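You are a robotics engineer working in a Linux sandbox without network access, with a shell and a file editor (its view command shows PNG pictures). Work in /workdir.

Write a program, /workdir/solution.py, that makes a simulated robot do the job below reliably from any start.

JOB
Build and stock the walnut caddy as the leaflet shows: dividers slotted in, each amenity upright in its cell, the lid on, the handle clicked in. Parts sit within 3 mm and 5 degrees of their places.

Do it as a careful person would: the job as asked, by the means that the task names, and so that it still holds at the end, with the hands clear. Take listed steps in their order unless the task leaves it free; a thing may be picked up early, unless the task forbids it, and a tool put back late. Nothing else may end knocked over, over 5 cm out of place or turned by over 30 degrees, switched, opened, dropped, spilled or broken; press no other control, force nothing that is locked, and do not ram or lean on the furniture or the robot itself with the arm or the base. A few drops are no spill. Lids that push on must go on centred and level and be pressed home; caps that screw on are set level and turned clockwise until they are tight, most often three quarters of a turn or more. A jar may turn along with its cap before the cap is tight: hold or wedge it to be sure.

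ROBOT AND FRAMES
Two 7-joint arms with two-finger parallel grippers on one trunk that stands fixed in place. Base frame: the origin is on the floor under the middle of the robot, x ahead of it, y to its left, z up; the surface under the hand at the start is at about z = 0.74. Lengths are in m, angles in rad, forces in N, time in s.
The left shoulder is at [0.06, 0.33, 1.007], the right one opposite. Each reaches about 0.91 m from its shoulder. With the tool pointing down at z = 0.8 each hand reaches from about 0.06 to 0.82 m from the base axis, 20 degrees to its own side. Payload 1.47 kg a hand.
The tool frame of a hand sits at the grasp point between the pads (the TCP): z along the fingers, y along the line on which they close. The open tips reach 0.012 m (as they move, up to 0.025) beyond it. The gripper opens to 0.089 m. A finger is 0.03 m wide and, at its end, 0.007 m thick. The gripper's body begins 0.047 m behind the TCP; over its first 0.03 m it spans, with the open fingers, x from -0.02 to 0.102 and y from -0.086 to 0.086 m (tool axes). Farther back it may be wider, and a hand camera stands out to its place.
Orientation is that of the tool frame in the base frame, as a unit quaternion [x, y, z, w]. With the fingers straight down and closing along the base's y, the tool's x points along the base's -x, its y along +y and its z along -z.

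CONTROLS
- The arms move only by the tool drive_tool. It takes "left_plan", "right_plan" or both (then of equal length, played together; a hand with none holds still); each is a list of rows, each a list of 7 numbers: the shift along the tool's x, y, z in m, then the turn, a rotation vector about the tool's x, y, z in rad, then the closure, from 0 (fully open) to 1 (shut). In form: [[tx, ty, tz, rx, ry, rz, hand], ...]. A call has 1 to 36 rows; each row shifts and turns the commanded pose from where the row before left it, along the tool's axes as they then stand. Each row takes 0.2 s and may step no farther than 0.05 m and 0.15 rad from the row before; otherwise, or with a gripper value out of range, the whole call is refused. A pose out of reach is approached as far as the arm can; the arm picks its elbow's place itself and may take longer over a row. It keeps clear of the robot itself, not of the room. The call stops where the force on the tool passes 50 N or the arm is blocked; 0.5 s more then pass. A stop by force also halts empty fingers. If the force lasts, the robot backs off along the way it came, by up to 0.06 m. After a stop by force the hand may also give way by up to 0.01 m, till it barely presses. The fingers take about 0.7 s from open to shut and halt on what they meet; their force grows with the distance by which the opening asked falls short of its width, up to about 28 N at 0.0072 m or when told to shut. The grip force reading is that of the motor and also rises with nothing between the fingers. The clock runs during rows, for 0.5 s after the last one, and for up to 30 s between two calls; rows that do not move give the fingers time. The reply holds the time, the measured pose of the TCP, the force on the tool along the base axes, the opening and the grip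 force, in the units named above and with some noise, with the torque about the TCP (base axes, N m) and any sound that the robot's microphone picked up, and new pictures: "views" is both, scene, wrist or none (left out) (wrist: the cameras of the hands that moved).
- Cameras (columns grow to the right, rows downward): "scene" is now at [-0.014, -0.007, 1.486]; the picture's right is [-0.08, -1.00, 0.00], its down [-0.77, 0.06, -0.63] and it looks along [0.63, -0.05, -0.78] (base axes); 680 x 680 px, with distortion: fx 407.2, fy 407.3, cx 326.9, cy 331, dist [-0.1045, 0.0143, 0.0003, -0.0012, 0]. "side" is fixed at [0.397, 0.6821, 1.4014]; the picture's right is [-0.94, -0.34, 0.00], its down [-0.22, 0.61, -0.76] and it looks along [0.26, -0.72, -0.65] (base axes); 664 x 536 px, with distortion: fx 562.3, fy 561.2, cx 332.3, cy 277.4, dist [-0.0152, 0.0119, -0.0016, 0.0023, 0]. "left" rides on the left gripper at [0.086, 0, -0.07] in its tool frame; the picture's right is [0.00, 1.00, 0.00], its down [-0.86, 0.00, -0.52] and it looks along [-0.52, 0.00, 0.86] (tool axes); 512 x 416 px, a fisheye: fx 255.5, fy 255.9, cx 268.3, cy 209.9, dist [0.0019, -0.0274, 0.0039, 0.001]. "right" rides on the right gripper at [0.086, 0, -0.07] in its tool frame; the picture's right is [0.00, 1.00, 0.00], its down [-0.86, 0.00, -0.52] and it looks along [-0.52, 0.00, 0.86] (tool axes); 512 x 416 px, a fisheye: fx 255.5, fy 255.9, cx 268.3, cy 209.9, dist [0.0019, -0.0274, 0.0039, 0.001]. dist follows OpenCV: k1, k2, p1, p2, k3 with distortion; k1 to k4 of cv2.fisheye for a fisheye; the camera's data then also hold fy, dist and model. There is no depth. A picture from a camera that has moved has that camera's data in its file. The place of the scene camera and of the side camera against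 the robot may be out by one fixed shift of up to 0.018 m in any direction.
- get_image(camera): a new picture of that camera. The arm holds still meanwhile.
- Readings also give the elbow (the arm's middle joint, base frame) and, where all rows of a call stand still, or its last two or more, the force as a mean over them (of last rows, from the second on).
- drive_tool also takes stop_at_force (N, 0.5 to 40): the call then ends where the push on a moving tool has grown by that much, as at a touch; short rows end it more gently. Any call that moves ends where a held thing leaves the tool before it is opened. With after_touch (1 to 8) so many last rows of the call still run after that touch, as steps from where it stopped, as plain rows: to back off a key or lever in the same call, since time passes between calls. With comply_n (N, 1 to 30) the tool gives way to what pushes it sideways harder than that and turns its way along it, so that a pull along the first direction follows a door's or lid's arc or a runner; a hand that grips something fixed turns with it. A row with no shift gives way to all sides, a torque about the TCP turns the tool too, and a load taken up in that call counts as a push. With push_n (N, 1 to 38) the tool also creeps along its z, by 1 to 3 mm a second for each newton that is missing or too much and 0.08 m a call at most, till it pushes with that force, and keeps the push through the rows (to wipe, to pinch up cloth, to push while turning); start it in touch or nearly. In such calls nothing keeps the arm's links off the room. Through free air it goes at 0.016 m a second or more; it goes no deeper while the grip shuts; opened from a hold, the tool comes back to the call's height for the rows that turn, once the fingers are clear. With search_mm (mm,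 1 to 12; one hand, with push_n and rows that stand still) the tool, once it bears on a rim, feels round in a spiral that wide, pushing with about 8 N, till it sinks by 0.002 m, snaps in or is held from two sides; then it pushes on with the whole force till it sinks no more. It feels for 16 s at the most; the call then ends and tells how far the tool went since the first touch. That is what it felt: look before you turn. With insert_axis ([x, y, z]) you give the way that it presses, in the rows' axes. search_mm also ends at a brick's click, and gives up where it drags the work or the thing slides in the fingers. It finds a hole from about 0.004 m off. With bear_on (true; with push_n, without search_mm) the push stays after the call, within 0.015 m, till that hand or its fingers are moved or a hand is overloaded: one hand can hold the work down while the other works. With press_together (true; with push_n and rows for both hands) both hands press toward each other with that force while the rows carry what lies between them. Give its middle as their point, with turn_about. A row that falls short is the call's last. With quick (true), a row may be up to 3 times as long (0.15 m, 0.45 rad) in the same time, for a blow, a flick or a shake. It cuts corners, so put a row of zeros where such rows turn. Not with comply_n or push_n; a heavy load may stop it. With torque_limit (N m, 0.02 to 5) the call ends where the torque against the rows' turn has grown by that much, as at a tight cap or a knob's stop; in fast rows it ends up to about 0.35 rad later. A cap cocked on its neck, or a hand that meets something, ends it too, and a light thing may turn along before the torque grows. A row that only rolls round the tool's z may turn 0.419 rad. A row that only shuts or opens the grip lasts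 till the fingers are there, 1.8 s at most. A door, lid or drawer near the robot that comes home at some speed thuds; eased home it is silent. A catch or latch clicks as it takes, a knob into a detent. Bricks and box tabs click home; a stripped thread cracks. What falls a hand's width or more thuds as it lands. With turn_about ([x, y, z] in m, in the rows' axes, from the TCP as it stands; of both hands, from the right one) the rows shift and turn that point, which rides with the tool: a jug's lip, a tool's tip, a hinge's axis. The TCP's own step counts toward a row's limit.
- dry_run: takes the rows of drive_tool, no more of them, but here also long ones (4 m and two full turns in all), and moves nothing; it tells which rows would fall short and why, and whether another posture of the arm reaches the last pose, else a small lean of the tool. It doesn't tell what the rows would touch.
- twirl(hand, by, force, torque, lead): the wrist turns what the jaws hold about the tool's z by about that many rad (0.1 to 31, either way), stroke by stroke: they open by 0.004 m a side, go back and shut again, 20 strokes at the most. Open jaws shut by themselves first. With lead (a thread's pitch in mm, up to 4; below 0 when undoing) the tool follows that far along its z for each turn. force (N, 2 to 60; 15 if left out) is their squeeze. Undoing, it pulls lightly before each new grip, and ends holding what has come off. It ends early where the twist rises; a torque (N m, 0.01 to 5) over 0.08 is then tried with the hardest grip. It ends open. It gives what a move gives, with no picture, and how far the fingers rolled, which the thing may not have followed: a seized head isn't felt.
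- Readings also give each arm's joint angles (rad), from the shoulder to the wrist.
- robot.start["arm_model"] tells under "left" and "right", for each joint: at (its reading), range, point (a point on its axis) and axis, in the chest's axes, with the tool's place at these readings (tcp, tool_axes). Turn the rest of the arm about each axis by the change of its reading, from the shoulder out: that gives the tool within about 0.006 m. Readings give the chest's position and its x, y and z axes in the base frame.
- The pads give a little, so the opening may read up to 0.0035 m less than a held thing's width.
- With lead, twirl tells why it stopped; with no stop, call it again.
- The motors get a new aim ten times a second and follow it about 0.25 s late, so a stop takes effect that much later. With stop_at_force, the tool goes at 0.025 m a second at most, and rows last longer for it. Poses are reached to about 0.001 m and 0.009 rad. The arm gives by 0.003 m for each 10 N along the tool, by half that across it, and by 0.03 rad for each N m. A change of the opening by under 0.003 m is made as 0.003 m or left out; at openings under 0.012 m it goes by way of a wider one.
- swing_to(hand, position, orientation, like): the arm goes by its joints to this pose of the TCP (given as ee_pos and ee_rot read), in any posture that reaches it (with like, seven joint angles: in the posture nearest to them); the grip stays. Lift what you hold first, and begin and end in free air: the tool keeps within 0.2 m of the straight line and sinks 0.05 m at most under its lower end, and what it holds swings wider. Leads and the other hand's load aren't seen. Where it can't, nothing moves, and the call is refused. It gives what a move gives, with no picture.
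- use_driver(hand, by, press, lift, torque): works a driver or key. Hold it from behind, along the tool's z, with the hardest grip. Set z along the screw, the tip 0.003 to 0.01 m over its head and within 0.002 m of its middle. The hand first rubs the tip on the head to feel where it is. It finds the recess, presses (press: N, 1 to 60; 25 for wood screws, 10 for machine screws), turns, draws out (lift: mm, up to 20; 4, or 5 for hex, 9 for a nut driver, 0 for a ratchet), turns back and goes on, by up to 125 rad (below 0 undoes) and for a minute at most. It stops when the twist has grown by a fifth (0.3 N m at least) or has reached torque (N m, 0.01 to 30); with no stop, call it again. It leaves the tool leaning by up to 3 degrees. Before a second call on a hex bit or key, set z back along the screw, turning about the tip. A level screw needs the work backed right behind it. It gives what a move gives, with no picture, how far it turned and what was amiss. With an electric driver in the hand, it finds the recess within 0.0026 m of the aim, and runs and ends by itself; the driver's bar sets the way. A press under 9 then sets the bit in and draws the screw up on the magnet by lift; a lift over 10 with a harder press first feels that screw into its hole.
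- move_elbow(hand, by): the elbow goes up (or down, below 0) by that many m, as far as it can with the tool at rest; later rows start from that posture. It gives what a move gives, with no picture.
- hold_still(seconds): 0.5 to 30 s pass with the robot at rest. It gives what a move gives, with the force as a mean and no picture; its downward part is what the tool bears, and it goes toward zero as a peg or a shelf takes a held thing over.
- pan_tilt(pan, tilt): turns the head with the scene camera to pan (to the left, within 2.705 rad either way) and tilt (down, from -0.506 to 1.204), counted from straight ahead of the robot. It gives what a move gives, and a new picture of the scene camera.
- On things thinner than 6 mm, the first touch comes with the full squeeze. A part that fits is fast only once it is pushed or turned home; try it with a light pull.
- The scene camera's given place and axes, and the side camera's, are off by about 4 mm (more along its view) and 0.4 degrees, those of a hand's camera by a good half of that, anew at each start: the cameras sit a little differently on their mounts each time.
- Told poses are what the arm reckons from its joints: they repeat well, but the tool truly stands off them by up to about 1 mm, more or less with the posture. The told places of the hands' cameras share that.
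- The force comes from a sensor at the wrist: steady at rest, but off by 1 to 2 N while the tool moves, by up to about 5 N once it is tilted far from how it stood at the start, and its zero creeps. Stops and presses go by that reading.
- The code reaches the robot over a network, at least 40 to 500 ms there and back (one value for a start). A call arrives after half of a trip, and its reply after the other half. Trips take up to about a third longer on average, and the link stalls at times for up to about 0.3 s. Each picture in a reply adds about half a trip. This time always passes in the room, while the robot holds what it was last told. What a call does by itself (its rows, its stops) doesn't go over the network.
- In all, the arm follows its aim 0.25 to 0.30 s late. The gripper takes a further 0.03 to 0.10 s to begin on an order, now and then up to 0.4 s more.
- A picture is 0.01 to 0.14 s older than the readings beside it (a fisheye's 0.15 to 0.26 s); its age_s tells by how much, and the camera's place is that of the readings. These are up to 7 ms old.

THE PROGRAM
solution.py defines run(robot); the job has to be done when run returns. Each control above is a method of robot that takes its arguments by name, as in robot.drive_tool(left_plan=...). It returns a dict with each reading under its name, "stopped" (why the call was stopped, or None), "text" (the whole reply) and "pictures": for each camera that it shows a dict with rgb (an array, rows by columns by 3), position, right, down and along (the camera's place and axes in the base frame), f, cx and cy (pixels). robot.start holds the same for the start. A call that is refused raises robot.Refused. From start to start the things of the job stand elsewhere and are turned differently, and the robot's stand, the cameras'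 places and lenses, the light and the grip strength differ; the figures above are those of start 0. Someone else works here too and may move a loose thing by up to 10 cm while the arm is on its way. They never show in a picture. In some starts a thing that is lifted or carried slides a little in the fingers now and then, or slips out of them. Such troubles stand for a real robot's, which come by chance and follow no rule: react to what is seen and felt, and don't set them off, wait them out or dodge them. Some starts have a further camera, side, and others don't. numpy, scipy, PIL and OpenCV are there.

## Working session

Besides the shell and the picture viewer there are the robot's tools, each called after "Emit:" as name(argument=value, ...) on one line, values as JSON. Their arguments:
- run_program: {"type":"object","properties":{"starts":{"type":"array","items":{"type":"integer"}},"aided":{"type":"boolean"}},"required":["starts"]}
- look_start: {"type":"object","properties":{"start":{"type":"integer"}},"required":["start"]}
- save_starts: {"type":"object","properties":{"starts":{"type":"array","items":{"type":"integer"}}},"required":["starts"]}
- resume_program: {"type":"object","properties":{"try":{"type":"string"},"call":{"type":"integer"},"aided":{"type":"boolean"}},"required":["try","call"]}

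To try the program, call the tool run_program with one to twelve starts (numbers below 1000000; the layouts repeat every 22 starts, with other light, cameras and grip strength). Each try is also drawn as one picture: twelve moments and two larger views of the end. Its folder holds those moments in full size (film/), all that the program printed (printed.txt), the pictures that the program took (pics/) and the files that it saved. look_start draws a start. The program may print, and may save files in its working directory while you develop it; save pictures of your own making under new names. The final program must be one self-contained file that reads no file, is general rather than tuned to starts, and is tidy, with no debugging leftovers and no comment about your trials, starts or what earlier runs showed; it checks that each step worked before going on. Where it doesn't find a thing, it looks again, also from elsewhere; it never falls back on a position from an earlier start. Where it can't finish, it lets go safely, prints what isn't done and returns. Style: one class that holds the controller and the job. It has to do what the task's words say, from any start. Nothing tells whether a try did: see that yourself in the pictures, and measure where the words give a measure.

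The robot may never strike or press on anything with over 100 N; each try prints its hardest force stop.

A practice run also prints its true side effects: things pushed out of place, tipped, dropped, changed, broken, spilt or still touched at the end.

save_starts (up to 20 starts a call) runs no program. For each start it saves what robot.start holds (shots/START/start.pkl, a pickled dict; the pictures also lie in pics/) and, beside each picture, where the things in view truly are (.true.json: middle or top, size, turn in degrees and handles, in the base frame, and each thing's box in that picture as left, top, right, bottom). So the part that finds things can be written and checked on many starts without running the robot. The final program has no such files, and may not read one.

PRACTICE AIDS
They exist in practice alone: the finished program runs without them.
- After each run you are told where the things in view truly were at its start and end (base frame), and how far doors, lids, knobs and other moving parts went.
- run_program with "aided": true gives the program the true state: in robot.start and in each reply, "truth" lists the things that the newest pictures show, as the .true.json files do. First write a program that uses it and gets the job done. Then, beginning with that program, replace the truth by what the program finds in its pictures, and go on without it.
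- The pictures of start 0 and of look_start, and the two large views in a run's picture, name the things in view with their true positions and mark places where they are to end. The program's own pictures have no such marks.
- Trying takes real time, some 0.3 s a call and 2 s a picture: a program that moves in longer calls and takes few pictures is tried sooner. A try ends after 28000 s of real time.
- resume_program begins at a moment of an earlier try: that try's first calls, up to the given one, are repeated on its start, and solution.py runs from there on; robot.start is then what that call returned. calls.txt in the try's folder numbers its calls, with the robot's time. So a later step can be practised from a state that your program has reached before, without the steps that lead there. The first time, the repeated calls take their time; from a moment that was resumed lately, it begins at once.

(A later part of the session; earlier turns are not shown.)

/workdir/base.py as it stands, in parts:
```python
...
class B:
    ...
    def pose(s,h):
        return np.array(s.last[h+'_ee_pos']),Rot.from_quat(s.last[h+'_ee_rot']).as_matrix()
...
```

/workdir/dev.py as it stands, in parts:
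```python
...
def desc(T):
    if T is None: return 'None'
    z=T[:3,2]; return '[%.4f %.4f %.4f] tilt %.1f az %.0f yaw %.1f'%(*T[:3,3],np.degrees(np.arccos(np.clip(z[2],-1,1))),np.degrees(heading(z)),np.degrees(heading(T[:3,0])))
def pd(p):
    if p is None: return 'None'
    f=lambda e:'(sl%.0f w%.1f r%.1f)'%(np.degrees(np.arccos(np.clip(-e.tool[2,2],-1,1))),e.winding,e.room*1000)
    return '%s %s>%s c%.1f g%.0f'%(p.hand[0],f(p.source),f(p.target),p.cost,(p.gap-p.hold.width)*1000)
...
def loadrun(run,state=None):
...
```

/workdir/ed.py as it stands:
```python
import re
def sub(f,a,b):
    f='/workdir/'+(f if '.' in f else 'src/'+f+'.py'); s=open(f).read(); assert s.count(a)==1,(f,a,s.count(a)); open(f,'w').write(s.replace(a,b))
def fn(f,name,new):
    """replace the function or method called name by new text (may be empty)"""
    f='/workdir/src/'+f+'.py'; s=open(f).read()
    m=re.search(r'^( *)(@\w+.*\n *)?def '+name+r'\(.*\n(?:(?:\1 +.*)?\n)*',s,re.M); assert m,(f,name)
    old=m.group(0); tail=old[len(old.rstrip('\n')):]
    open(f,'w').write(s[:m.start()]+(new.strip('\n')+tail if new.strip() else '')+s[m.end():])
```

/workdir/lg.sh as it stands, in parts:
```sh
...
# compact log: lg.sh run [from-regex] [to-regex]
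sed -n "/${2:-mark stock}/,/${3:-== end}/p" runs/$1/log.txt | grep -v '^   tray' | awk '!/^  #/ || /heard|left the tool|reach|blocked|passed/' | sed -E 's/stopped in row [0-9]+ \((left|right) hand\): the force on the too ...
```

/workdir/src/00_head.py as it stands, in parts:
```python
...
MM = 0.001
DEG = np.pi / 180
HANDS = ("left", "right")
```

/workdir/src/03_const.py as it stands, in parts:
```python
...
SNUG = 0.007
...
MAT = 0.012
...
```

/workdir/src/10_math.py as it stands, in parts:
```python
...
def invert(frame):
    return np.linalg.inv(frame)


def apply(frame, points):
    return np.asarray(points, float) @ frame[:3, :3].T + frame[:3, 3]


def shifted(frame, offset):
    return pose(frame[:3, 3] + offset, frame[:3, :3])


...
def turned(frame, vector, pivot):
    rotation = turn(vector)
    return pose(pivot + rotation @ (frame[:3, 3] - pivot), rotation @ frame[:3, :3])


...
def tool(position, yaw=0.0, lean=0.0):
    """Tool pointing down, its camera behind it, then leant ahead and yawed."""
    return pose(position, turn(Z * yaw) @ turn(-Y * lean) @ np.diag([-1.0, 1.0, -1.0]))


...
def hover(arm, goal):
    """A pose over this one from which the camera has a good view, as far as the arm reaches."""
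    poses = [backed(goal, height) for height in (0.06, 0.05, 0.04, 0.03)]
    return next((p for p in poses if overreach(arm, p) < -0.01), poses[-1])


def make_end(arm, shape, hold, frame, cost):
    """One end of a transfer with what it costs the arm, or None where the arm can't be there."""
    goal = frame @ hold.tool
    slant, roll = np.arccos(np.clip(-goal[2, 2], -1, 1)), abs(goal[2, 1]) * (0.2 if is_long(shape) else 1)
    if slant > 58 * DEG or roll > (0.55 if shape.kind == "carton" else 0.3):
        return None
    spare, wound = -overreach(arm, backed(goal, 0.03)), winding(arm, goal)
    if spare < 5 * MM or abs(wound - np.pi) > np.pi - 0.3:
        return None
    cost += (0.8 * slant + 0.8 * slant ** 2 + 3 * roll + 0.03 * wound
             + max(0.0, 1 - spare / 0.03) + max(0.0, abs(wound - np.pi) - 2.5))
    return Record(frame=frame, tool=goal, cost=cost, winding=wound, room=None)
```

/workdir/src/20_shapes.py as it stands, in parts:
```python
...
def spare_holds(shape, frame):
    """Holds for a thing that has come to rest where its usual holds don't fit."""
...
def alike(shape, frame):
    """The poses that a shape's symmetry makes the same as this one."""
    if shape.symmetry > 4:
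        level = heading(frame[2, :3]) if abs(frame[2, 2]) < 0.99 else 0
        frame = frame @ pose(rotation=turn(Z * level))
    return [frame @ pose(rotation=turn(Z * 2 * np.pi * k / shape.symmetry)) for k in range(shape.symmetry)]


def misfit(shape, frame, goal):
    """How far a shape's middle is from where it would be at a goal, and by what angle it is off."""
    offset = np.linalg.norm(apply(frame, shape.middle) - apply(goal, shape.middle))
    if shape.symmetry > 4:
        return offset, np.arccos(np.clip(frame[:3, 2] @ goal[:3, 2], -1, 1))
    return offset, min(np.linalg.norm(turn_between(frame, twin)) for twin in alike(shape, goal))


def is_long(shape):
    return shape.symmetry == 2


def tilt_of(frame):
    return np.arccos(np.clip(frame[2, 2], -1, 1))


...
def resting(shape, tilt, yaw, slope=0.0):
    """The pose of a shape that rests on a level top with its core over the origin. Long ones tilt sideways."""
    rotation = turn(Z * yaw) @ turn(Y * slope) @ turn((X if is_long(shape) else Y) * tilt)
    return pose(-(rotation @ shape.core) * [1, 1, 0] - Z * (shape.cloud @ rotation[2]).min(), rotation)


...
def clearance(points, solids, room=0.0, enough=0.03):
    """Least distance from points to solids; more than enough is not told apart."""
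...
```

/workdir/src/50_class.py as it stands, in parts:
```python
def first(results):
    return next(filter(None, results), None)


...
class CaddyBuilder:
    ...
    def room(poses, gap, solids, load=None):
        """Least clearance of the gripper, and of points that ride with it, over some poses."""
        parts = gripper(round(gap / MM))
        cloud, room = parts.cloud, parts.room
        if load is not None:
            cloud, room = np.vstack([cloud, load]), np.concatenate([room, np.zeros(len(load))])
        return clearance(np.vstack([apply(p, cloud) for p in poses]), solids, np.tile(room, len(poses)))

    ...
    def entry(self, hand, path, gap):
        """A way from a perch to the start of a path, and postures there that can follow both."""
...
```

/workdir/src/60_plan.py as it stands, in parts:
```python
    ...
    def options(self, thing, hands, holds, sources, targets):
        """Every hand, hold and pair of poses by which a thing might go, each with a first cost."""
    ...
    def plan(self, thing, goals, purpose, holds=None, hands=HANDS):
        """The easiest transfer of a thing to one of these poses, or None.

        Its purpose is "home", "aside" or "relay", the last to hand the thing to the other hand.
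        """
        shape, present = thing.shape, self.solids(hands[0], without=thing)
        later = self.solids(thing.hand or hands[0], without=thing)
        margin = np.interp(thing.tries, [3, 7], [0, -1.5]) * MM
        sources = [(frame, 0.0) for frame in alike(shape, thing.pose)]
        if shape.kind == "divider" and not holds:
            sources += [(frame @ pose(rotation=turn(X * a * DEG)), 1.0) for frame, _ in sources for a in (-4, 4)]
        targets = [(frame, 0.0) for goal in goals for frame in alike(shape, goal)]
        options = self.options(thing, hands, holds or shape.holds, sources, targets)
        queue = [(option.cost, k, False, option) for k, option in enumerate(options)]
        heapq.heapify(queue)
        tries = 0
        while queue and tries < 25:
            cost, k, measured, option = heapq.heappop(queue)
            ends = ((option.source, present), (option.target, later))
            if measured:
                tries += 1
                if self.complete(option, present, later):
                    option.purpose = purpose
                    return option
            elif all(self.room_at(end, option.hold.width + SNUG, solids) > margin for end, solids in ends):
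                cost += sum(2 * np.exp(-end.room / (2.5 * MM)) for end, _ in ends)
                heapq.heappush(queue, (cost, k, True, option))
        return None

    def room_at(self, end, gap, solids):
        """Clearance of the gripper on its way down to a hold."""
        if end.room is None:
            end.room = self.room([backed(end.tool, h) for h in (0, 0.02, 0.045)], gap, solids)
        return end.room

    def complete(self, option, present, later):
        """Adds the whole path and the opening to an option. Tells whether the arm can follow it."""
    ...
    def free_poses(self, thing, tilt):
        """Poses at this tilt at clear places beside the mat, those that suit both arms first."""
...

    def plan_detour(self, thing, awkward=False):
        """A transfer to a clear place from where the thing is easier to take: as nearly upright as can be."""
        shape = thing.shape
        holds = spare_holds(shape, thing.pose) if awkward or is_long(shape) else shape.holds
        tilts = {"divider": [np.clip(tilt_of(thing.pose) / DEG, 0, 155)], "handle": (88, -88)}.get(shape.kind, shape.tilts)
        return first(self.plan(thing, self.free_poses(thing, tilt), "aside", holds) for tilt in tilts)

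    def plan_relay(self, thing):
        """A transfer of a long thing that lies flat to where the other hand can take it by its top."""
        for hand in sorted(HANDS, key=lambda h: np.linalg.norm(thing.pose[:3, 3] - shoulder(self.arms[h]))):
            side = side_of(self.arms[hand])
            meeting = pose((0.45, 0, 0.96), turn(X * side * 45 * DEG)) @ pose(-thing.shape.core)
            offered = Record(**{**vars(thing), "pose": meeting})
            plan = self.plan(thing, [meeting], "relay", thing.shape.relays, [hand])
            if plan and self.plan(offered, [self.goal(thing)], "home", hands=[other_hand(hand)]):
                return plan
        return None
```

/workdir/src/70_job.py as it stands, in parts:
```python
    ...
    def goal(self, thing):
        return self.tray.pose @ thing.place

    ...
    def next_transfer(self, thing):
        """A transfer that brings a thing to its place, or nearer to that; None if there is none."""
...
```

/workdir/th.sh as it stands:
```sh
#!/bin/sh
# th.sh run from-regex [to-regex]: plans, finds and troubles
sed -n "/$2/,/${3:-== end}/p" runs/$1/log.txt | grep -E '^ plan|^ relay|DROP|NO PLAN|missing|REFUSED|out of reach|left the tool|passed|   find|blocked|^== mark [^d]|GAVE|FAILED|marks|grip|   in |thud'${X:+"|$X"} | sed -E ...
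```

```bash
cd /workdir && cat dev.py; ls runs/026_start69/*.pkl | tr '\n' ' '; grep -n '== mark' runs/026_start69/log.txt | tail -12; grep 'track face scrub' runs/026_start69/log.txt | cut -c1-90 | head -8; grep -E 'plan body butter|track body butter|find body' runs/026_start69/log.txt | cut -c1-90 | head -12
```

```text
import glob,json,pickle,os,sys,time
for _f in sorted(glob.glob('/workdir/src/[0-4]*.py')): exec(compile(open(_f).read(),_f,'exec'))
np.set_printoptions(precision=4,suppress=True,linewidth=200)
MOUNT=pose([0.086,0,-0.07],Rotation.from_matrix(np.array([[0,1,0],[-0.8556,0,-0.5176],[-0.5176,0,0.8556]]).T).as_matrix())
def loadview(f,gap=0.0888,err=None):
    d=json.load(open(f+'.json')); d['rgb']=cv2.imread(f+'.png')[...,::-1].copy()
    v=make_view(f.split('_')[-1],d,None,gap); v.tool=v.told@invert(MOUNT); v.name=f; v.rgb=d['rgb']
    if err is not None: v.frame=v.told@pose(err[:3],turn(err[3:]))
    return v
def canvas(v,scale=2,gamma=0.7):
    im=255*(np.clip(v.image,0,255)/255.)**gamma
    return cv2.resize(im.astype(np.uint8),None,fx=scale,fy=scale,interpolation=cv2.INTER_CUBIC)
def dots(im,v,P,scale=2,col=(255,255,0),r=8):
    for u in (project(v,P)+0.5)*scale-0.5:
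        cv2.circle(im,(int(round(u[0]*16)),int(round(u[1]*16))),r,col,-1,cv2.LINE_AA,4)
    return im
def show(ims,out='/workdir/v/a.png',cols=2,rot=False):
    ims=[cv2.rotate(i,cv2.ROTATE_180) if rot else i for i in ims]
    while len(ims)%cols: ims.append(ims[0]*0)
    cv2.imwrite(out,np.vstack([np.hstack(ims[i:i+cols]) for i in range(0,len(ims),cols)])[...,::-1])
def desc(T):
    if T is None: return 'None'
    z=T[:3,2]; return '[%.4f %.4f %.4f] tilt %.1f az %.0f yaw %.1f'%(*T[:3,3],np.degrees(np.arccos(np.clip(z[2],-1,1))),np.degrees(heading(z)),np.degrees(heading(T[:3,0])))
def pd(p):
    if p is None: return 'None'
    f=lambda e:'(sl%.0f w%.1f r%.1f)'%(np.degrees(np.arccos(np.clip(-e.tool[2,2],-1,1))),e.winding,e.room*1000)
    return '%s %s>%s c%.1f g%.0f'%(p.hand[0],f(p.source),f(p.target),p.cost,(p.gap-p.hold.width)*1000)
def true_pose(t,sh):
    R=turn(Z*t['yaw']*DEG)@turn(X*t['tilt']*DEG)
    if sh.kind=='carton' and t['tilt']>45: R=turn(Z*t['yaw']*DEG)@turn(Y*t['tilt']*DEG)
    return pose(np.array(t['centre'])-R@sh.middle,R)
_src=''.join(open(_f).read() for _f in sorted(glob.glob('/workdir/src/[5-8]*.py')))
open('/workdir/v/_cls.py','w').write(_src); exec(compile(_src,'/workdir/v/_cls.py','exec'))
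def fresh(i=0): return CaddyBuilder(Record(start=pickle.load(open(f'/workdir/shots/{i}/start.pkl','rb'))))
def adopt(j,st):
    """take a pickled state over into a job made by the present code"""
    for k,v in st.items():
        if k in ('reading','arms','aim','asked_gap','mount','table_colour','parked','station'): setattr(j,k,v)
    j.order=[]; left=list(j.things)
    for b in st['things']:
        a=left.pop([x.name for x in left].index(b.name)); j.order.append(a)
        for k in vars(a):
            if k not in ('name','shape','place') and hasattr(b,k): setattr(a,k,getattr(b,k))
    if j.station is not None:
        j.tops,j.fixtures=(placed(s,j.station) for s in workbench())
        j.fixtures+=[s for s in st['fixtures'] if s.colour=='wood']
        if j.leaflet.pose is None: j.leaflet.pose,j.leaflet.sure=j.station@pose((0.24,-0.005,-MAT)),True
def loadrun(run,state=None):
    M=pickle.load(open(f'/workdir/runs/{run}/metas.pkl','rb'))
    j=fresh(); adopt(j,M['state'] if state is None else pickle.load(open(f'/workdir/runs/{run}/state_{state:03d}.pkl','rb'))); j.metas=M['metas']; j.run=run
    files={h:[f[:-5] for f in sorted(glob.glob(f'/workdir/runs/{run}/pics/*_{h}.json'),key=lambda f:int(os.path.basename(f).split('_')[0])) if '/000_' not in f] for h in HANDS}
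    def view(n):
        m=j.metas[n]; ks=[k for k in j.metas if j.metas[k]['hand']==m['hand']]; fs=files[m['hand']]
        if len(fs)>=len(ks): f=fs[ks.index(n)-len(ks)]
        else:
            d=[np.linalg.norm(np.array(json.load(open(f+'.json'))['position'])-(m['tool']@MOUNT)[:3,3])+1e-6*abs(i-ks.index(n)) for i,f in enumerate(fs)]
            if min(d)>0.002: return None
            f=fs[int(np.argmin(d))]
        v=loadview(f,m['gap'],j.mount[m['hand']]); v.tool=m['tool']; v.n=n; classify(v,j.table_colour[m['hand']]); return v
    j.view=view
    return j
def overlay(j,v,scale=1,things=None):
    im=canvas(v,scale)
    for t in things or j.things:
        if t.pose is None: continue
        j.screen_for(t,[v]); p,_=outline(t.shape,t.pose,v.frame[:3,3]); dots(im,v,p[unblocked(v,p,project(v,p))][::(2 if scale==1 else 1)],scale,r=6)
    im=cv2.rotate(im,cv2.ROTATE_180); cv2.putText(im,str(v.n),(5,20),0,0.7,(0,255,255),2); return im
def crop(j,v,t,frame=None,r=(40,40),s=5,pal=None,over=True,at=None,gamma=0.7):
    frame=t.pose if frame is None else frame
    u=project(v,apply(frame,t.shape.middle if at is None else at)); j.screen_for(t,[v]); im=canvas(v,s,gamma)
    if pal:
        px=lattice(np.arange(v.image.shape[0]*1.),np.arange(v.image.shape[1]*1.))[:,::-1]
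        im=cv2.resize(np.uint8(255*np.dstack([likeness(v,list(COLOURS).index(c),px).reshape(v.image.shape[:2]) for c in pal]).clip(0,1)),None,fx=s,fy=s,interpolation=cv2.INTER_NEAREST)
    if over:
        p,_=outline(t.shape,frame,v.frame[:3,3]); dots(im,v,p[unblocked(v,p,project(v,p))],s,r=14,col=(255,0,255))
    im=cv2.getRectSubPix(im,(2*r[0]*s,2*r[1]*s),(float(u[0]*s),float(u[1]*s)))
    im=cv2.rotate(im,cv2.ROTATE_180); cv2.putText(im,str(v.n),(5,20),0,0.7,(0,255,255),2); return im
def at_view(j,n):
    """set the job's things as they were believed at picture n"""
    for t,s in zip(j.order,j.metas[n]['things']): t.pose,t.hand,t.grip,t.sure,t.done=s
    return j.view(n)
log=print
runs/026_start69/metas.pkl runs/026_start69/state_054.pkl runs/026_start69/state_107.pkl runs/026_start69/state_131.pkl runs/026_start69/state_159.pkl runs/026_start69/state_184.pkl runs/026_start69/state_208.pkl runs/026_start69/state_228.pkl runs/026_start69/state_242.pkl runs/026_start69/state_255.pkl runs/026_start69/state_269.pkl runs/026_start69/state_283.pkl runs/026_start69/state_290.pkl runs/026_start69/state_329.pkl runs/026_start69/state_337.pkl runs/026_start69/state_358.pkl runs/026_start69/state_365.pkl runs/026_start69/state_389.pkl runs/026_start69/state_405.pkl runs/026_start69/state_412.pkl runs/026_start69/state_624.pkl runs/026_start69/state_799.pkl runs/026_start69/state_814.pkl runs/026_start69/state_839.pkl runs/026_start69/state_853.pkl runs/026_start69/state_880.pkl runs/026_start69/state_898.pkl runs/026_start69/state_946.pkl 497:== mark drop call 365 t767 cpu 106
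530:== mark shaving foam call 389 t818 cpu 110
556:== mark cream jar call 405 t849 cpu 111
569:== mark drop call 412 t863 cpu 112
858:== mark skip call 624 t1275 cpu 150
1103:== mark skip call 799 t1589 cpu 185
1128:== mark foot soak call 814 t1624 cpu 187
1198:== mark hair balm call 839 t1674 cpu 190
1222:== mark sewing kit call 853 t1697 cpu 191
1294:== mark lid call 880 t1752 cpu 194
1353:== mark drop call 898 t1793 cpu 197
1443:== mark handle call 946 t1906 cpu 205
   track face scrub [0.4015 -0.1524 0.7389] tilt 0.1 az 10 yaw 0.0 1.04 moved [1.  0.8 0. 
   track face scrub [0.4123 -0.0388 0.7583] tilt 89.3 az 140 yaw 139.5 1.07 moved [ 0.3 -0
   track face scrub [0.3605 -0.0717 0.7586] tilt 89.6 az 119 yaw 129.9 1.08 moved [-0.7 -2
   track face scrub [0.3605 -0.0719 0.7584] tilt 89.2 az 119 yaw 124.8 1.06 moved [-0.  -0
   track face scrub [0.3316 -0.0223 0.7586] tilt 89.7 az 120 yaw 88.6 1.06 moved [-0.6 -1.
   track face scrub [0.3316 -0.0222 0.7585] tilt 89.4 az 120 yaw 105.4 1.06 moved [-0.   0
   track face scrub [0.3333 -0.0211 0.7585] tilt 89.5 az 120 yaw 136.2 1.06 moved [ 1.  -0
   track face scrub [0.3332 -0.0208 0.7585] tilt 89.4 az 120 yaw 132.9 1.08 moved [-0.1  0
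   find body butter 22 [0.4176 -0.2838 0.7579] tilt 88.0 az -179 yaw 178.6 1.31
   find body butter 3 [0.4177 -0.2838 0.7570] tilt 87.4 az -179 yaw 179.0 1.33
 plan body butter aside r (sl3 w3.3 r8.2)>(sl0 w3.2 r8.8) c0.7 g22
   track body butter [0.4174 -0.2830 0.7574] tilt 87.3 az -179 yaw 179.9 1.15 moved [-0.3 
   track body butter [0.3420 -0.1391 0.7582] tilt 88.6 az -150 yaw -160.9 1.08 moved [ 1.4
 plan body butter aside l (sl1 w1.6 r8.6)>(sl0 w1.6 r8.8) c0.6 g22
   track body butter [0.3407 -0.1388 0.7577] tilt 87.6 az -150 yaw -155.9 1.1 moved [-1.3 
   track body butter [0.3714 -0.1389 0.7584] tilt 89.2 az -149 yaw 35.2 1.08 moved [ 0.3 -
 plan body butter aside l (sl1 w1.6 r8.7)>(sl0 w1.6 r8.8) c0.6 g22
   track body butter [0.3714 -0.1384 0.7580] tilt 88.2 az -149 yaw 33.2 1.07 moved [ 0.1  
   track body butter [0.3710 -0.1381 0.7581] tilt 88.6 az -150 yaw 43.9 1.07 moved [ 0.7  
 plan body butter aside l (sl1 w1.6 r8.6)>(sl0 w1.6 r8.8) c0.6 g22
```

```bash
cd /workdir && cat > t.py <<'EOF'
from dev import *
j=loadrun('026_start69',624)
t=j.amenities[8]; t.done=False; t.tries=1; t.setbacks=[]
print(desc(t.pose), [desc(f)[:24] for f in j.free_poses(t,0)])
sh=t.shape
# which holds have room lying / standing
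tops=j.tops
for h in sh.holds:
    lean=np.degrees(np.arctan2(h.tool[0,2],-h.tool[2,2]))
    up=shifted(resting(sh,0,0),[0.3,0,0.74])
    r0=j.room([up@h.tool],h.width+SNUG,tops[:1]) if abs(lean)<58 else None
    ly=shifted(resting(sh,np.pi/2,0),[0.3,0,0.74])
    g=ly@h.tool; sl=np.degrees(np.arccos(-g[2,2]))
    print('lean %.0f'%lean,'up room',None if r0 is None else round(r0*1000,1),'lying slant %.0f'%sl, round(1000*j.room([g],h.width+SNUG,tops[:1]),1) if sl<58 else '')
print(j.station[2,3])
EOF
python t.py
```

```text
[0.3327 -0.0222 0.7585] tilt 89.6 az 120 yaw 85.2 ['[0.3500 0.0000 0.7397] t', '[0.3200 0.0000 0.7397] t', '[0.3500 -0.0500 0.7397] ']
lean 0 up room 30.0 lying slant 90 
lean 10 up room 30.0 lying slant 80 
lean -10 up room 30.0 lying slant 100 
lean 20 up room 30.0 lying slant 70 
lean -20 up room 30.0 lying slant 110 
lean 30 up room 28.4 lying slant 60 
lean -30 up room 28.4 lying slant 120 
lean 160 up room None lying slant 70 
lean 180 up room None lying slant 90 
lean -160 up room None lying slant 110 
lean -35 up room 17.6 lying slant 125 
lean 35 up room 17.6 lying slant 55 6.2
lean -45 up room 14.3 lying slant 135 
lean 45 up room 4.8 lying slant 45 6.3
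lean -55 up room 12.0 lying slant 145 
lean 55 up room -9.2 lying slant 35 6.4
lean -70 up room None lying slant 160 
lean 70 up room None lying slant 20 6.5
lean -90 up room None lying slant 180 
lean 90 up room None lying slant 0 9.0
lean -110 up room None lying slant 160 
lean 110 up room None lying slant 20 6.5
lean -130 up room None lying slant 140 
lean 130 up room None lying slant 40 6.4
lean -110 up room None lying slant 160 
lean 110 up room None lying slant 20 6.5
lean -125 up room None lying slant 145 
lean 125 up room None lying slant 35 6.4
lean -135 up room None lying slant 135 
lean 135 up room None lying slant 45 3.6
lean -145 up room None lying slant 125 
lean 145 up room None lying slant 55 -7.3
0.7517180025035318
```

```bash
cd /workdir && cat > t.py <<'EOF'
from dev import *
j=loadrun('026_start69',624)
t=j.amenities[8]; t.done=False; t.tries=1; t.setbacks=[]
sh=t.shape
for x,y in ((0.32,0),(0.35,0),(0.35,-0.15),(0.35,0.15)):
    row=[];t0=time.time()
    for yaw in range(0,360,30):
        t.pose=shifted(resting(sh,np.pi/2,yaw*DEG),[x,y,0.7397])
        a=j.plan(t,[j.goal(t)],'home'); b=j.plan(t,j.free_poses(t,0),'aside')
        row.append('%d:%s/%s'%(yaw,'%s%.1f'%(a.hand[0],a.cost) if a else '-','%s%.1f'%(b.hand[0],b.cost) if b else '-'))
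    print(x,y,' '.join(row),round(time.time()-t0))
EOF
python t.py
```

```text
0.32 0 0:-/l2.8 30:-/l2.9 60:-/l2.9 90:-/l2.9 120:-/r2.9 150:-/r2.9 180:-/r2.9 210:-/l2.9 240:-/l2.9 270:-/r2.9 300:-/r2.9 330:-/r2.9 9
0.35 0 0:-/- 30:-/l2.8 60:-/l2.9 90:-/l2.9 120:-/r2.9 150:-/r2.9 180:-/r2.9 210:-/l2.9 240:-/l2.9 270:-/r2.9 300:-/r2.9 330:-/r2.8 9
0.35 -0.15 0:-/l3.0 30:-/l2.8 60:-/l2.9 90:-/l2.9 120:-/r2.9 150:-/l2.9 180:-/l2.9 210:-/- 240:-/- 270:-/r2.8 300:-/r2.8 330:-/r2.9 12
0.35 0.15 0:-/- 30:-/l3.1 60:-/l2.9 90:-/l2.9 120:-/- 150:-/- 180:-/r2.9 210:-/r2.9 240:-/l2.9 270:-/r2.9 300:-/r2.9 330:-/r2.8 11
```

```bash
cd /workdir && cp -r src src_v7 && cat > e1.py <<'EOF'
from ed import *
sub('60_plan','''            if measured:
                tries += 1
                if self.complete(option, present, later):
                    option.purpose = purpose
                    return option
            elif all(self.room_at(end, option.hold.width + SNUG, solids) > margin for end, solids in ends):
                cost += sum(2 * np.exp(-end.room / (2.5 * MM)) for end, _ in ends)
                heapq.heappush(queue, (cost, k, True, option))
        return None
''','''            if not all(end.reachable is not False and self.room_at(end, option.hold.width + SNUG, solids) > margin
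                       for end, solids in ends):
                continue
            if not measured:
                cost += sum(2 * np.exp(-end.room / (2.5 * MM)) for end, _ in ends)
                heapq.heappush(queue, (cost, k, True, option))
            elif all(self.can_reach(option.hand, end) for end, _ in ends):
                tries += 1
                if self.complete(option, present, later):
                    option.purpose = purpose
                    return option
        return None

    def can_reach(self, hand, end):
        if end.reachable is None:
            end.reachable = self.entry(hand, [hover(self.arms[hand], end.tool), end.tool], 0) is not None
        return end.reachable
''')
sub('10_math','winding=wound, room=None)','winding=wound, room=None, reachable=None)')
EOF
python e1.py; python t.py
```

```text
0.32 0 0:-/l2.8 30:-/l2.9 60:-/l2.9 90:-/l2.9 120:-/r2.9 150:-/r2.9 180:-/r2.9 210:-/l2.9 240:-/l2.9 270:-/r2.9 300:-/r2.9 330:-/r2.9 11
0.35 0 0:-/- 30:-/l2.8 60:-/l2.9 90:-/l2.9 120:-/r2.9 150:-/r2.9 180:-/r2.9 210:-/l2.9 240:-/l2.9 270:-/r2.9 300:-/r2.9 330:-/r2.8 10
0.35 -0.15 0:-/l3.0 30:-/l2.8 60:-/l2.9 90:-/l2.9 120:-/r2.9 150:-/l2.9 180:-/l2.9 210:-/- 240:-/- 270:-/r2.8 300:-/r2.8 330:-/r2.9 11
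0.35 0.15 0:-/- 30:-/l3.1 60:-/l2.9 90:-/l2.9 120:-/- 150:-/- 180:-/r2.9 210:-/r2.9 240:-/l2.9 270:-/r2.9 300:-/r2.9 330:-/r2.8 10
```

```bash
cd /workdir && cat > t2.py <<'EOF'
from dev import *
j=loadrun('026_start69',624)
t=j.amenities[8]; t.done=False; t.tries=1
print(len(t.setbacks)); sh=t.shape
t0=time.time(); print(pd(j.plan(t,j.free_poses(t,0),'aside')),time.time()-t0)
t.setbacks=[]
def why(x,y,yaw):
    t.pose=shifted(resting(sh,np.pi/2,yaw*DEG),[x,y,0.7397])
    print('--',x,y,yaw,[desc(f)[:15] for f in j.free_poses(t,0)])
    present=j.solids('left',without=t)
    opts=j.options(t,HANDS,sh.holds,[(f,0) for f in alike(sh,t.pose)],[(f,0) for g in j.free_poses(t,0) for f in alike(sh,g)])
    seen={}
    for o in opts: seen.setdefault(id(o.source),[]).append(o)
    for os_ in seen.values():
        o=os_[0]; s=o.source
        if abs(s.tool[2,1])>0.1: continue
        r=j.room_at(s,o.hold.width+SNUG,present)
        ok=r>0 and j.can_reach(o.hand,s)
        n=sum(j.room_at(p.target,o.hold.width+SNUG,present)>0 and j.can_reach(p.hand,p.target) for p in os_) if ok else None
        print(o.hand,'sl%.0f w%.1f room %.1f'%(np.degrees(np.arccos(-s.tool[2,2])),s.winding,r*1000),'cam up' if s.tool[2,0]>0 else 'cam down',ok,len(os_),n)
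why(0.35,-0.15,210); why(0.35,-0.15,240); why(0.35,0,0)
EOF
python t2.py
```

```text
1
r (sl35 w2.2 r6.2)>(sl55 w2.3 r11.7) c3.2 g22 0.7403454780578613
-- 0.35 -0.15 210 ['[0.3500 0.0000 ', '[0.3200 0.0000 ', '[0.3500 -0.0500']
left sl55 w1.9 room -25.7 cam down False 46 None
left sl55 w5.1 room 5.9 cam up False 49 None
left sl45 w1.9 room -4.0 cam down False 45 None
left sl45 w5.0 room 6.0 cam up False 49 None
left sl35 w1.8 room 6.1 cam down False 42 None
left sl35 w5.0 room 6.1 cam up False 50 None
right sl55 w3.2 room 5.9 cam up False 68 None
right sl45 w3.2 room 6.0 cam up False 68 None
right sl35 w3.2 room 6.1 cam up False 68 None
-- 0.35 -0.15 240 ['[0.3500 0.0000 ', '[0.3200 0.0000 ', '[0.3500 -0.0500']
left sl55 w2.4 room -25.7 cam down False 52 None
left sl55 w5.5 room 5.9 cam up False 43 None
left sl45 w2.3 room -4.0 cam down False 50 None
left sl45 w5.5 room 6.0 cam up False 43 None
left sl35 w2.3 room 6.1 cam down False 48 None
left sl35 w5.4 room 6.1 cam up False 41 None
right sl55 w5.2 room -25.7 cam down False 38 None
right sl55 w2.0 room 5.9 cam up False 58 None
right sl45 w5.3 room -4.0 cam down False 36 None
right sl45 w2.2 room 6.0 cam up False 61 None
right sl35 w5.4 room 6.1 cam down False 35 None
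right sl35 w2.3 room 6.1 cam up False 63 None
-- 0.35 0 0 ['[0.3500 0.0000 ', '[0.3200 0.0000 ', '[0.3500 -0.0500']
left sl55 w3.7 room -34.3 cam down False 55 None
left sl55 w0.6 room -10.6 cam up False 39 None
left sl45 w3.7 room -19.2 cam down False 53 None
left sl45 w0.6 room -0.4 cam up False 39 None
left sl35 w3.8 room -18.2 cam down False 52 None
left sl35 w0.6 room 6.1 cam up True 37 0
right sl55 w3.7 room -34.3 cam down False 55 None
right sl55 w0.6 room -10.6 cam up False 39 None
right sl45 w3.7 room -19.2 cam down False 53 None
right sl45 w0.6 room -0.4 cam up False 40 None
right sl35 w3.8 room -18.2 cam down False 52 None
right sl35 w0.6 room 6.1 cam up True 40 0
```

```bash
cd /workdir && cat > e1.py <<'EOF'
from ed import *
fn('60_plan','plan_detour','''    def plan_from(self, frame, thing, *task, **options):
        """The transfer that would be planned if the thing were at this pose."""
        before, thing.pose = thing.pose, frame
        plan = self.plan(thing, *task, **options)
        thing.pose = before
        return plan

    def plans_aside(self, thing, tilt, holds):
        """Transfers to each new clear pose at this tilt in turn, the easiest first."""
        goals, frame = self.free_poses(thing, tilt), thing.pose
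        while True:
            goals = [goal for goal in goals if np.greater(misfit(thing.shape, goal, frame), [0.02, 15 * DEG]).any()]
            plan = self.plan(thing, goals, "aside", holds)
            if not plan:
                return
            yield plan
            frame = plan.target.frame

    def plan_detour(self, thing, awkward=False):
        """A transfer to a clear place: as nearly upright as can be, and so that the next can right it further."""
        shape = thing.shape
        holds = spare_holds(shape, thing.pose) if awkward or is_long(shape) else shape.holds
        if is_long(shape):
            tilts = (88, -88) if thing is self.handle else [min(tilt_of(thing.pose) / DEG, 155)]
            return first(first(self.plans_aside(thing, tilt, holds)) for tilt in tilts)
        better, poor = [], None
        for tilt in shape.tilts:
            for plan in self.plans_aside(thing, tilt, holds):
                if not better or self.plan_from(plan.target.frame, thing, better, "aside"):
                    return plan
                poor = poor or plan
            better += self.free_poses(thing, tilt)
        return poor
''')
sub('60_plan','''            offered = Record(**{**vars(thing), "pose": meeting})
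''','')
sub('60_plan','''self.plan(offered, [self.goal''','''self.plan_from(meeting, thing, [self.goal''')
EOF
python e1.py; cat > t3.py <<'EOF'
"""chains of plans from random resting poses"""
from dev import *
log=lambda *a:None
rng=np.random.default_rng(int(sys.argv[1]))
run,state,idx=sys.argv[2],int(sys.argv[3]),int(sys.argv[4])
j=loadrun(run,state); t=j.steps[idx]; sh=t.shape
poses={id(o):(o.pose,o.sure,o.done) for o in j.steps}
z=j.station[2,3]
for n in range(int(sys.argv[5])):
    for o in j.steps: o.pose,o.sure,o.done=poses[id(o)]
    while True:
        tilt=rng.choice(sh.tilts[1:]); x,y=rng.uniform(0.25,0.86),rng.uniform(-0.5,0.55)
        mat=j.tops[1]; beyond=(np.abs(apply(invert(mat.frame),[x,y,0]))-mat.half)[:2].max()
        f=shifted(resting(sh,tilt*DEG,rng.uniform(0,6.28)),[x,y,z if beyond<0 else z-MAT])
        if clearance(apply(f,sh.cloud),j.solids('left',t))>-0.5*MM and not (x>j.leaflet.pose[0,3] and abs(y-j.leaflet.pose[1,3])<0.21): break
    t.pose,t.sure,t.done,t.tries,t.setbacks=f,True,False,0,[]
    chain=[];t0=time.time()
    while t.tries<8:
        t.tries+=1
        p=j.next_transfer(t)
        if not p: chain.append('NONE'); t.tries+=3; continue
        chain.append('%s%s%.0f'%('' if p.thing is t else p.thing.name[:4]+':',p.hand[0],tilt_of(p.target.frame)/DEG)+('H' if p.purpose=='home' else ''))
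        if p.purpose=='home': break
        p.thing.pose=turned(shifted(p.target.frame,[*rng.normal(0,0.002,2),0]),Z*rng.normal(0,0.02),p.target.frame[:3,3])
    print(t.name,desc(f)[:42],' '.join(chain),'%.0fs'%(time.time()-t0),'' if chain[-1].endswith('H') else '   <<<< FAIL',flush=True)
EOF
(python t3.py 1 026_start69 405 14 25 > v/o1.txt 2>&1 &  python t3.py 2 026_start69 853 17 25 > v/o2.txt 2>&1; wait); cat v/o1.txt v/o2.txt
```

```text
face scrub [0.8080 -0.3413 0.7587] tilt 90.0 az -19 y r90 l0 r0H 3s 
face scrub [0.7096 0.0651 0.7977] tilt 180.0 az 119 y r90 r0 r0H 4s 
face scrub [0.7077 -0.2056 0.7977] tilt 180.0 az 175  r90 r0 r0H 3s 
face scrub [0.7038 0.1551 0.7707] tilt 90.0 az -30 ya NONE l90 r0 r0H 12s 
face scrub [0.6117 -0.2269 0.7977] tilt 180.0 az -58  r90 r0 r0H 3s 
face scrub [0.3669 0.3425 0.7857] tilt 180.0 az 69 ya l90 r0 r0H 3s 
face scrub [0.2543 0.1780 0.7857] tilt 180.0 az -101  r90 r0 r0H 4s 
face scrub [0.5441 0.4395 0.7857] tilt 180.0 az 152 y l90 l0 r0H 3s 
face scrub [0.6502 -0.2193 0.7707] tilt 90.0 az -83 y r0 r0H 1s 
face scrub [0.3503 -0.1061 0.7857] tilt 180.0 az 114  l90 l0 r0H 3s 
face scrub [0.3146 0.1648 0.7857] tilt 180.0 az 137 y r90 r0 r0H 3s 
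face scrub [0.5586 -0.2933 0.7707] tilt 90.0 az -2 ya r90 l0 r0H 2s 
face scrub [0.3487 -0.1159 0.7587] tilt 90.0 az 151 y l0 r0H 1s 
face scrub [0.7149 -0.1241 0.7707] tilt 90.0 az 161 y r90 l0 r0H 3s 
face scrub [0.6018 0.5203 0.7857] tilt 180.0 az -81 y l90 l0 r0H 3s 
face scrub [0.5480 -0.2765 0.7977] tilt 180.0 az 48 y r90 r0 r0H 3s 
face scrub [0.3259 0.2703 0.7857] tilt 180.0 az 68 ya l90 r0 r0H 3s 
face scrub [0.6731 0.0476 0.7977] tilt 180.0 az 111 y l180 l90 l0 r0H 6s 
face scrub [0.2602 0.0183 0.7857] tilt 180.0 az -10 y r90 r0 r0H 3s 
face scrub [0.4351 0.5490 0.7857] tilt 180.0 az 94 ya l90 l0 r0H 3s 
face scrub [0.5453 -0.1129 0.7707] tilt 90.0 az 172 y r90 r0 r0H 3s 
face scrub [0.7070 -0.2466 0.7707] tilt 90.0 az 27 ya r90 l0 r0H 2s 
face scrub [0.3847 0.2183 0.7587] tilt 90.0 az -155 y r0 r0H 1s 
face scrub [0.3378 0.2532 0.7857] tilt 180.0 az 99 ya l90 r0 r0H 3s 
face scrub [0.8339 0.5019 0.7857] tilt 180.0 az -73 y l90 l0 r0H 4s 
lid [0.4321 0.3549 0.7667] tilt 180.0 az 33 ya l128 l55 l0H 5s 
lid [0.6031 -0.3470 0.7520] tilt 55.0 az 156 y r0H 0s 
lid [0.6667 -0.0888 0.7787] tilt 180.0 az 67 y r128 r55 r0H 4s 
lid [0.6644 -0.3942 0.7520] tilt 55.0 az 38 ya r55 l0H 5s 
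lid [0.7769 0.1708 0.7737] tilt 128.0 az 146 y NONE NONE 9s    <<<< FAIL
lid [0.6218 0.4012 0.7617] tilt 128.0 az 158 y l55 l0H 1s 
lid [0.5594 0.2181 0.7737] tilt 128.0 az 122 y l55 l0H 1s 
lid [0.6697 -0.0143 0.7737] tilt 128.0 az -37  l128 l55 r0H 3s 
lid [0.3650 -0.3297 0.7520] tilt 55.0 az 65 ya r0H 0s 
lid [0.3187 -0.4791 0.7667] tilt 180.0 az -60  r128 l55 l0H 4s 
lid [0.8427 -0.2518 0.7520] tilt 55.0 az -112  r0H 0s 
lid [0.5916 -0.4661 0.7617] tilt 128.0 az 107  r55 r55 r0H 14s 
lid [0.2951 0.5274 0.7617] tilt 128.0 az 160 y l180 r128 r55 r55 r0H 20s 
lid [0.7946 0.5059 0.7520] tilt 55.0 az 21 yaw l55 r0H 1s 
lid [0.7981 0.4210 0.7520] tilt 55.0 az -74 ya l55 l0H 1s 
lid [0.4055 0.1518 0.7667] tilt 180.0 az 139 y l128 r55 r0H 3s 
lid [0.3702 0.0654 0.7520] tilt 55.0 az 104 ya l0H 0s 
lid [0.2570 0.4615 0.7617] tilt 128.0 az -119  l128 r55 l0H 7s 
lid [0.8328 -0.2346 0.7520] tilt 55.0 az -129  r0H 0s 
lid [0.6858 -0.4107 0.7617] tilt 128.0 az 169  r55 l0H 12s 
lid [0.7877 -0.2554 0.7617] tilt 128.0 az 55 y NONE r128 l55 l0H 5s 
lid [0.4083 -0.0563 0.7667] tilt 180.0 az 106  l128 r55 r0H 3s 
lid [0.7992 0.2812 0.7520] tilt 55.0 az -43 ya NONE NONE 5s    <<<< FAIL
lid [0.3694 -0.4310 0.7667] tilt 180.0 az -62  r128 r55 l0H 11s 
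lid [0.6762 -0.2558 0.7640] tilt 55.0 az 27 ya r55 l0H 1s 
```

```bash
cd /workdir && (python t3.py 3 026_start69 208 5 18 > v/o1.txt 2>&1 &  python t3.py 4 026_start69 283 10 18 > v/o2.txt 2>&1; wait); cat v/o1.txt v/o2.txt; N=40 W=150 X='track|load' ./th.sh 026_start78 'mark cream jar' 'mark face'
```

```text
mouth rinse [0.3945 0.3413 0.8317] tilt 180.0 az -151  l90 r0H 3s 
mouth rinse [0.3127 0.2412 0.7565] tilt 90.0 az 41 yaw l0H 0s 
mouth rinse [0.7098 0.4591 0.7565] tilt 90.0 az 102 ya l0H 0s 
mouth rinse [0.2685 0.2423 0.8317] tilt 180.0 az 135 y l90 r0H 3s 
mouth rinse [0.6685 -0.2300 0.7685] tilt 90.0 az -61 y shoe:r0 bath:r0 r0H 4s 
mouth rinse [0.3512 0.1889 0.7565] tilt 90.0 az 105 ya l0 l0H 3s 
mouth rinse [0.7476 0.3086 0.7685] tilt 90.0 az -156 y l0H 0s 
mouth rinse [0.3755 0.3934 0.8317] tilt 180.0 az 61 ya l90 r0H 3s 
mouth rinse [0.7318 -0.4432 0.8317] tilt 180.0 az 133  r90 r0H 2s 
mouth rinse [0.3273 -0.1884 0.8317] tilt 180.0 az 177  l90 l0H 3s 
mouth rinse [0.3803 0.0722 0.8317] tilt 180.0 az -106  r90 r0H 3s 
mouth rinse [0.7039 0.2091 0.7685] tilt 90.0 az -172 y l90 l0H 2s 
mouth rinse [0.3265 0.0048 0.8317] tilt 180.0 az -167  l90 l0H 3s 
mouth rinse [0.3752 0.2783 0.8317] tilt 180.0 az 140 y l90 r0H 3s 
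mouth rinse [0.4628 -0.1346 0.8437] tilt 180.0 az 173  l90 l0H 3s 
mouth rinse [0.7038 0.4945 0.8317] tilt 180.0 az -57 y l90 l0H 2s 
mouth rinse [0.4048 0.0061 0.8317] tilt 180.0 az 123 y r90 l0H 3s 
mouth rinse [0.6053 -0.3904 0.8317] tilt 180.0 az 159  r90 r0H 2s 
shoe sponge [0.5619 0.5251 0.8057] tilt 180.0 az 29 ya l90 r0H 2s 
shoe sponge [0.3565 0.4152 0.8057] tilt 180.0 az -164  l90 r0H 2s 
shoe sponge [0.8167 -0.3134 0.8057] tilt 180.0 az -141 r90 r0 r0H 2s 
shoe sponge [0.4134 0.4763 0.8057] tilt 180.0 az 177 y l90 l0 r0H 2s 
shoe sponge [0.4513 0.2678 0.7697] tilt 90.0 az 15 yaw l0 r0H 1s 
shoe sponge [0.4183 -0.1051 0.8057] tilt 180.0 az 125  r90 l0H 2s 
shoe sponge [0.4606 0.4367 0.7577] tilt 90.0 az -30 ya l0 r0H 1s 
shoe sponge [0.3651 0.0169 0.7577] tilt 90.0 az 26 yaw l90 l0H 1s 
shoe sponge [0.3038 0.1771 0.8057] tilt 180.0 az 133 y l90 r0H 2s 
shoe sponge [0.6264 -0.4335 0.8057] tilt 180.0 az 81 y r90 l0H 2s 
shoe sponge [0.3185 0.2010 0.8057] tilt 180.0 az 175 y r90 r0H 2s 
shoe sponge [0.3070 -0.3462 0.8057] tilt 180.0 az -110 r90 l0H 2s 
shoe sponge [0.4816 0.2764 0.8177] tilt 180.0 az 66 ya l90 r0H 2s 
shoe sponge [0.2550 -0.1996 0.8057] tilt 180.0 az -179 r90 l0H 2s 
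shoe sponge [0.4583 0.2855 0.8177] tilt 180.0 az -146  l90 l0 r0H 3s 
shoe sponge [0.7582 -0.1285 0.8177] tilt 180.0 az -132 r90 r0 r0H 2s 
shoe sponge [0.3916 0.0622 0.8057] tilt 180.0 az -61 y l90 l0 r0H 2s 
shoe sponge [0.8172 0.3122 0.8057] tilt 180.0 az 137 y NONE NONE 10s    <<<< FAIL
== mark cream jar call 469 t985 cpu 114
plan face scrub aside r (sl37 w3.2 r1.5)>(sl55 w2.4 r11.7) c3.1 g7
track face scrub [.375 -.285 .759] tilt 86.9 yaw -174.4 DOWN 0.98 moved [-3.7 -0. 0.6]
marks .9716984 None
grip .037 28.0 [-0.9 -0.9 -1.9] [ .028 -.546 .398]
load right 1 shift [-2.2 0.2 0.3] turn [ 0. -2.4 0. ] [1.09 1.08]
in [0. 0. 0.] [ 0. -0.1 -2.8]
track face scrub [.319 -.000 .739] tilt 0.2 yaw -104.9 1.0 moved [-0.9 -0.2 -0. ]
marks .5527705 None
plan face scrub aside l (sl35 w0.9 r19.3)>(sl55 w1.0 r5.9) c2.9 g22
track face scrub [.321 -.000 .785] tilt 0.2 yaw -104.9 DOWN 1.2 moved [ 2.4 -0.2 -0. ]
marks None None
grip .035 28.1 [ 0.5 0.5 -0.2] [-.138 -.061 .260]
load left 1 shift [ 0. -0.2 -1.4] turn [ 0.1 -0.5 -0.1] [1.18 1.07]
in [0. 0. 0.] [-0.3 -0.2 -0.4]
track face scrub [.341 .012 .757] tilt 89.0 yaw 33.2 1.15 moved [ 1.4 1. -0.3]
marks None None
plan face scrub aside l (sl34 w1.8 r6.4)>(sl55 w1.8 r11.7) c2.9 g22
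track face scrub [.341 .013 .758] tilt 89.7 yaw 40.1 1.15 moved [0.7 0.9 0.3]
marks 3.45 None
grip .037 28.0 [ 0.2 0.1 -0.1] [.945 .176 .792]
load left 1 shift [13.7 -0.1 -0.4] turn [ 0.1 -3.1 0.1] [0.65 0.79]
load right 2 shift [14.6 -0.9 14.5] turn [ 0.1 -0.5 0.2] [0.43 0.8 ]
in [0. 0. 0.] [ 0.6 -0.1 6.3]
track face scrub [.351 -.042 .739] tilt 0.3 yaw 74.9 0.46 moved [0.5 7.9 0. ]
find face scrub 3 [.350 -.053 .757] tilt 88.3 yaw 77.0 1.31
marks 3.89 1.18
plan face scrub aside l (sl53 w1.7 r6.0)>(sl35 w1.7 r17.3) c2.8 g22
track face scrub [.350 -.052 .757] tilt 88.5 yaw 77.0 1.11 moved [0.1 0.5 0.1]
marks None None
grip .037 27.7 [0.6 1. 0.2] [.246 .115 .349]
load left 1 shift [ 0.1 0.4 -0.3] turn [-0.1 -0.6 0.1] [1.13 1. ]
in [0. 0. 0.] [ 0.8 -0.6 1. ]
track face scrub [.351 -.000 .739] tilt 0.1 yaw 29.7 1.12 moved [ 0.4 -0. -0. ]
marks None None
marks 3.89 None
plan face scrub home r (sl0 w0.9 r30.0)>(sl0 w0.8 r5.8) c0.1 g22
track face scrub [.350 -.001 .739] tilt 0.1 yaw 29.7 1.06 moved [-0.9 -1.1 0. ]
marks 2.12 None
grip .037 27.8 [ 0.6 -0.3 -1.1] [-.549 -.029 .317]
```

```bash
cd /workdir && for r in 025_start124 026_start80; do echo == $r; grep -E 'cream jar|lid|== mark' runs/$r/log.txt | sed -n '/plan cream jar/,$p' | grep -v 'misfit lid [0-9][0-9][0-9]' | sed -E 's/ az -?[0-9]+//; s/ yaw -?[0-9.]+//' | cut -c1-120 | head -34; done; cat fin.py
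```

```text
== 025_start124
 plan cream jar home l (sl0 w0.7 r21.0)>(sl0 w0.7 r4.8) c0.0 g22
   track cream jar [0.4625 -0.0402 0.7393] tilt 0.1 1.05 moved [ 0.6 -0.4 -0. ]
   track cream jar [0.5558 0.0772 0.7618] tilt 0.1 1.05 moved [-0.6  0.4 -0. ]
   misfit cream jar 0.5 0.1
== mark cream jar call 377 t879 cpu 83
== mark face scrub call 390 t907 cpu 84
== mark body butter call 403 t936 cpu 85
== mark foot soak call 416 t964 cpu 86
   track cream jar [0.5554 0.0778 0.7615] tilt 0.1 1.21 moved [ 0.3 -0.2 -0.3]
   misfit cream jar 0.1 0.1
 plan lid home l (sl18 w2.9 r15.3)>(sl20 w2.9 r7.0) c0.9 g22
   track lid [0.4944 0.3838 0.7481] tilt 36.5 1.01 moved [-0.3  0.3 -0.1]
   track lid [0.5550 0.0787 0.7985] tilt 0.1 1.01 moved [ 0.2  0.3 -0. ]
   misfit lid 2.2 0.1
   track cream jar [0.5540 0.0796 0.7618] tilt 0.1 0.73 moved [-1.3  1.9  0.3]
   misfit cream jar 2.4 0.1
   misfit cream jar 2.4 0.1
 plan lid aside r (sl0 w0.7 r6.7)>(sl0 w0.7 r14.0) c0.0 g22
   track lid [0.5544 0.0792 0.7985] tilt 0.0 0.99 moved [-0.6  0.5  0. ]
   track lid [0.3801 -0.0498 0.7398] tilt 0.3 1.09 moved [-0.3  0.3  0. ]
   misfit cream jar 2.4 0.1
 plan cream jar home l (sl0 w1.3 r2.0)>(sl0 w1.3 r2.0) c0.1 g7
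   track cream jar [0.5543 0.0788 0.7618] tilt 0.1 0.91 moved [ 0.3 -0.7 -0. ]
   track cream jar [0.5560 0.0771 0.7616] tilt 0.3 0.95 moved [-0.2  0.2  0. ]
   misfit cream jar 0.1 0.3
== mark cream jar call 478 t1102 cpu 93
   track cream jar [0.5557 0.0780 0.7616] tilt 0.3 1.2 moved [ 0.2  0.2 -0.2]
   misfit cream jar 0.2 0.3
 plan lid home r (sl0 w0.7 r13.9)>(sl0 w0.7 r7.0) c0.1 g22
   track lid [0.3800 -0.0495 0.7398] tilt 0.3 1.08 moved [-0.1  0.2  0. ]
   track lid [0.5560 0.0779 0.7986] tilt 0.4 0.99 moved [0.1 0.4 0. ]
   misfit lid 0.6 0.4
== mark lid call 500 t1150 cpu 96
   track lid [0.5560 0.0778 0.7993] tilt 0.4 1.12 moved [-0.5 -0.1  0.4]
== 026_start80
 plan cream jar home l (sl0 w0.7 r21.1)>(sl0 w0.7 r4.7) c0.1 g22
   track cream jar [0.4625 -0.0395 0.7391] tilt 0.1 1.02 moved [1.  1.1 0. ]
   track cream jar [0.5542 0.0773 0.7615] tilt 0.2 0.99 moved [-0.5 -0.3  0. ]
   misfit cream jar 1.1 0.2
== mark cream jar call 459 t1091 cpu 131
== mark face scrub call 472 t1119 cpu 131
== mark drop call 481 t1142 cpu 132
== mark body butter call 577 t1359 cpu 149
== mark foot soak call 591 t1390 cpu 150
   track cream jar [0.5543 0.0766 0.7614] tilt 0.2 1.23 moved [ 0.  -0.1 -0.2]
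   misfit cream jar 1.1 0.2
 plan lid home l (sl18 w2.9 r13.5)>(sl20 w2.9 r7.0) c0.9 g22
   track lid [0.4929 0.3839 0.7478] tilt 37.1 0.99 moved [-0.5  0.4 -0.2]
 DROP lid [0.4938 0.3836 0.8215] tilt 37.3
== mark drop call 608 t1431 cpu 153
   find lid 3 [0.4838 0.3822 0.7420] tilt 9.4 1.12
   track cream jar [0.5544 0.0766 0.7614] tilt 0.2 1.22 moved [ 0.1 -0.  -0.1]
   misfit cream jar 1.1 0.2
 plan lid home l (sl1 w3.1 r10.4)>(sl10 w3.1 r7.0) c0.7 g22
   track lid [0.4848 0.3822 0.7438] tilt 9.6 1.04 moved [1.  0.1 0. ]
   track lid [0.5530 0.0785 0.7984] tilt 0.3 0.9 moved [-1.5  0.1  0. ]
   misfit lid 2.6 0.3
   track cream jar [0.5530 0.0782 0.7607] tilt 0.2 0.73 moved [-1.4  1.6 -0.3]
   misfit cream jar 2.7 0.2
   misfit cream jar 2.7 0.2
 plan lid aside r (sl0 w0.7 r7.6)>(sl0 w0.7 r14.0) c0.1 g22
   track lid [0.5532 0.0789 0.7984] tilt 0.4 0.91 moved [0.2 0.4 0. ]
   track lid [0.3794 -0.0495 0.7394] tilt 0.1 1.06 moved [-0.2  0.1  0. ]
   misfit cream jar 2.7 0.2
 plan cream jar home l (sl0 w1.3 r4.2)>(sl0 w1.3 r2.1) c0.1 g7
   track cream jar [0.5534 0.0793 0.7607] tilt 0.2 0.92 moved [0.4 1.1 0. ]
   track cream jar [0.5550 0.0781 0.7612] tilt 0.2 0.95 moved [ 0.3 -0.1  0. ]
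   misfit cream jar 0.8 0.2
== mark cream jar call 679 t1597 cpu 162
"""true end state of aided runs against the plan"""
from dev import *
for run in sys.argv[1:]:
    M=pickle.load(open(f'runs/{run}/metas.pkl','rb')); T={}; D=[]
    for n,m in M['metas'].items():
        for t in m['truth'] or []: T[t['name']]=t
        d=[t['centre'] for t in m['truth'] or [] if 'divider' in t['name']]
        if len(d)==5: D=d
    j=fresh(); c=np.mean(D,0); s=''
    for t in j.amenities[:11]:
        k=next(v for n,v in T.items() if n.startswith(t.name)); e=(np.array(k['centre'])-c-t.place[:3,3])[:2]*1000
        s+=' %s %.1f%s'%(t.name[:4],np.hypot(*e),' TILT %d'%k['tilt'] if k['tilt'] else '')
    print(run,s)
```

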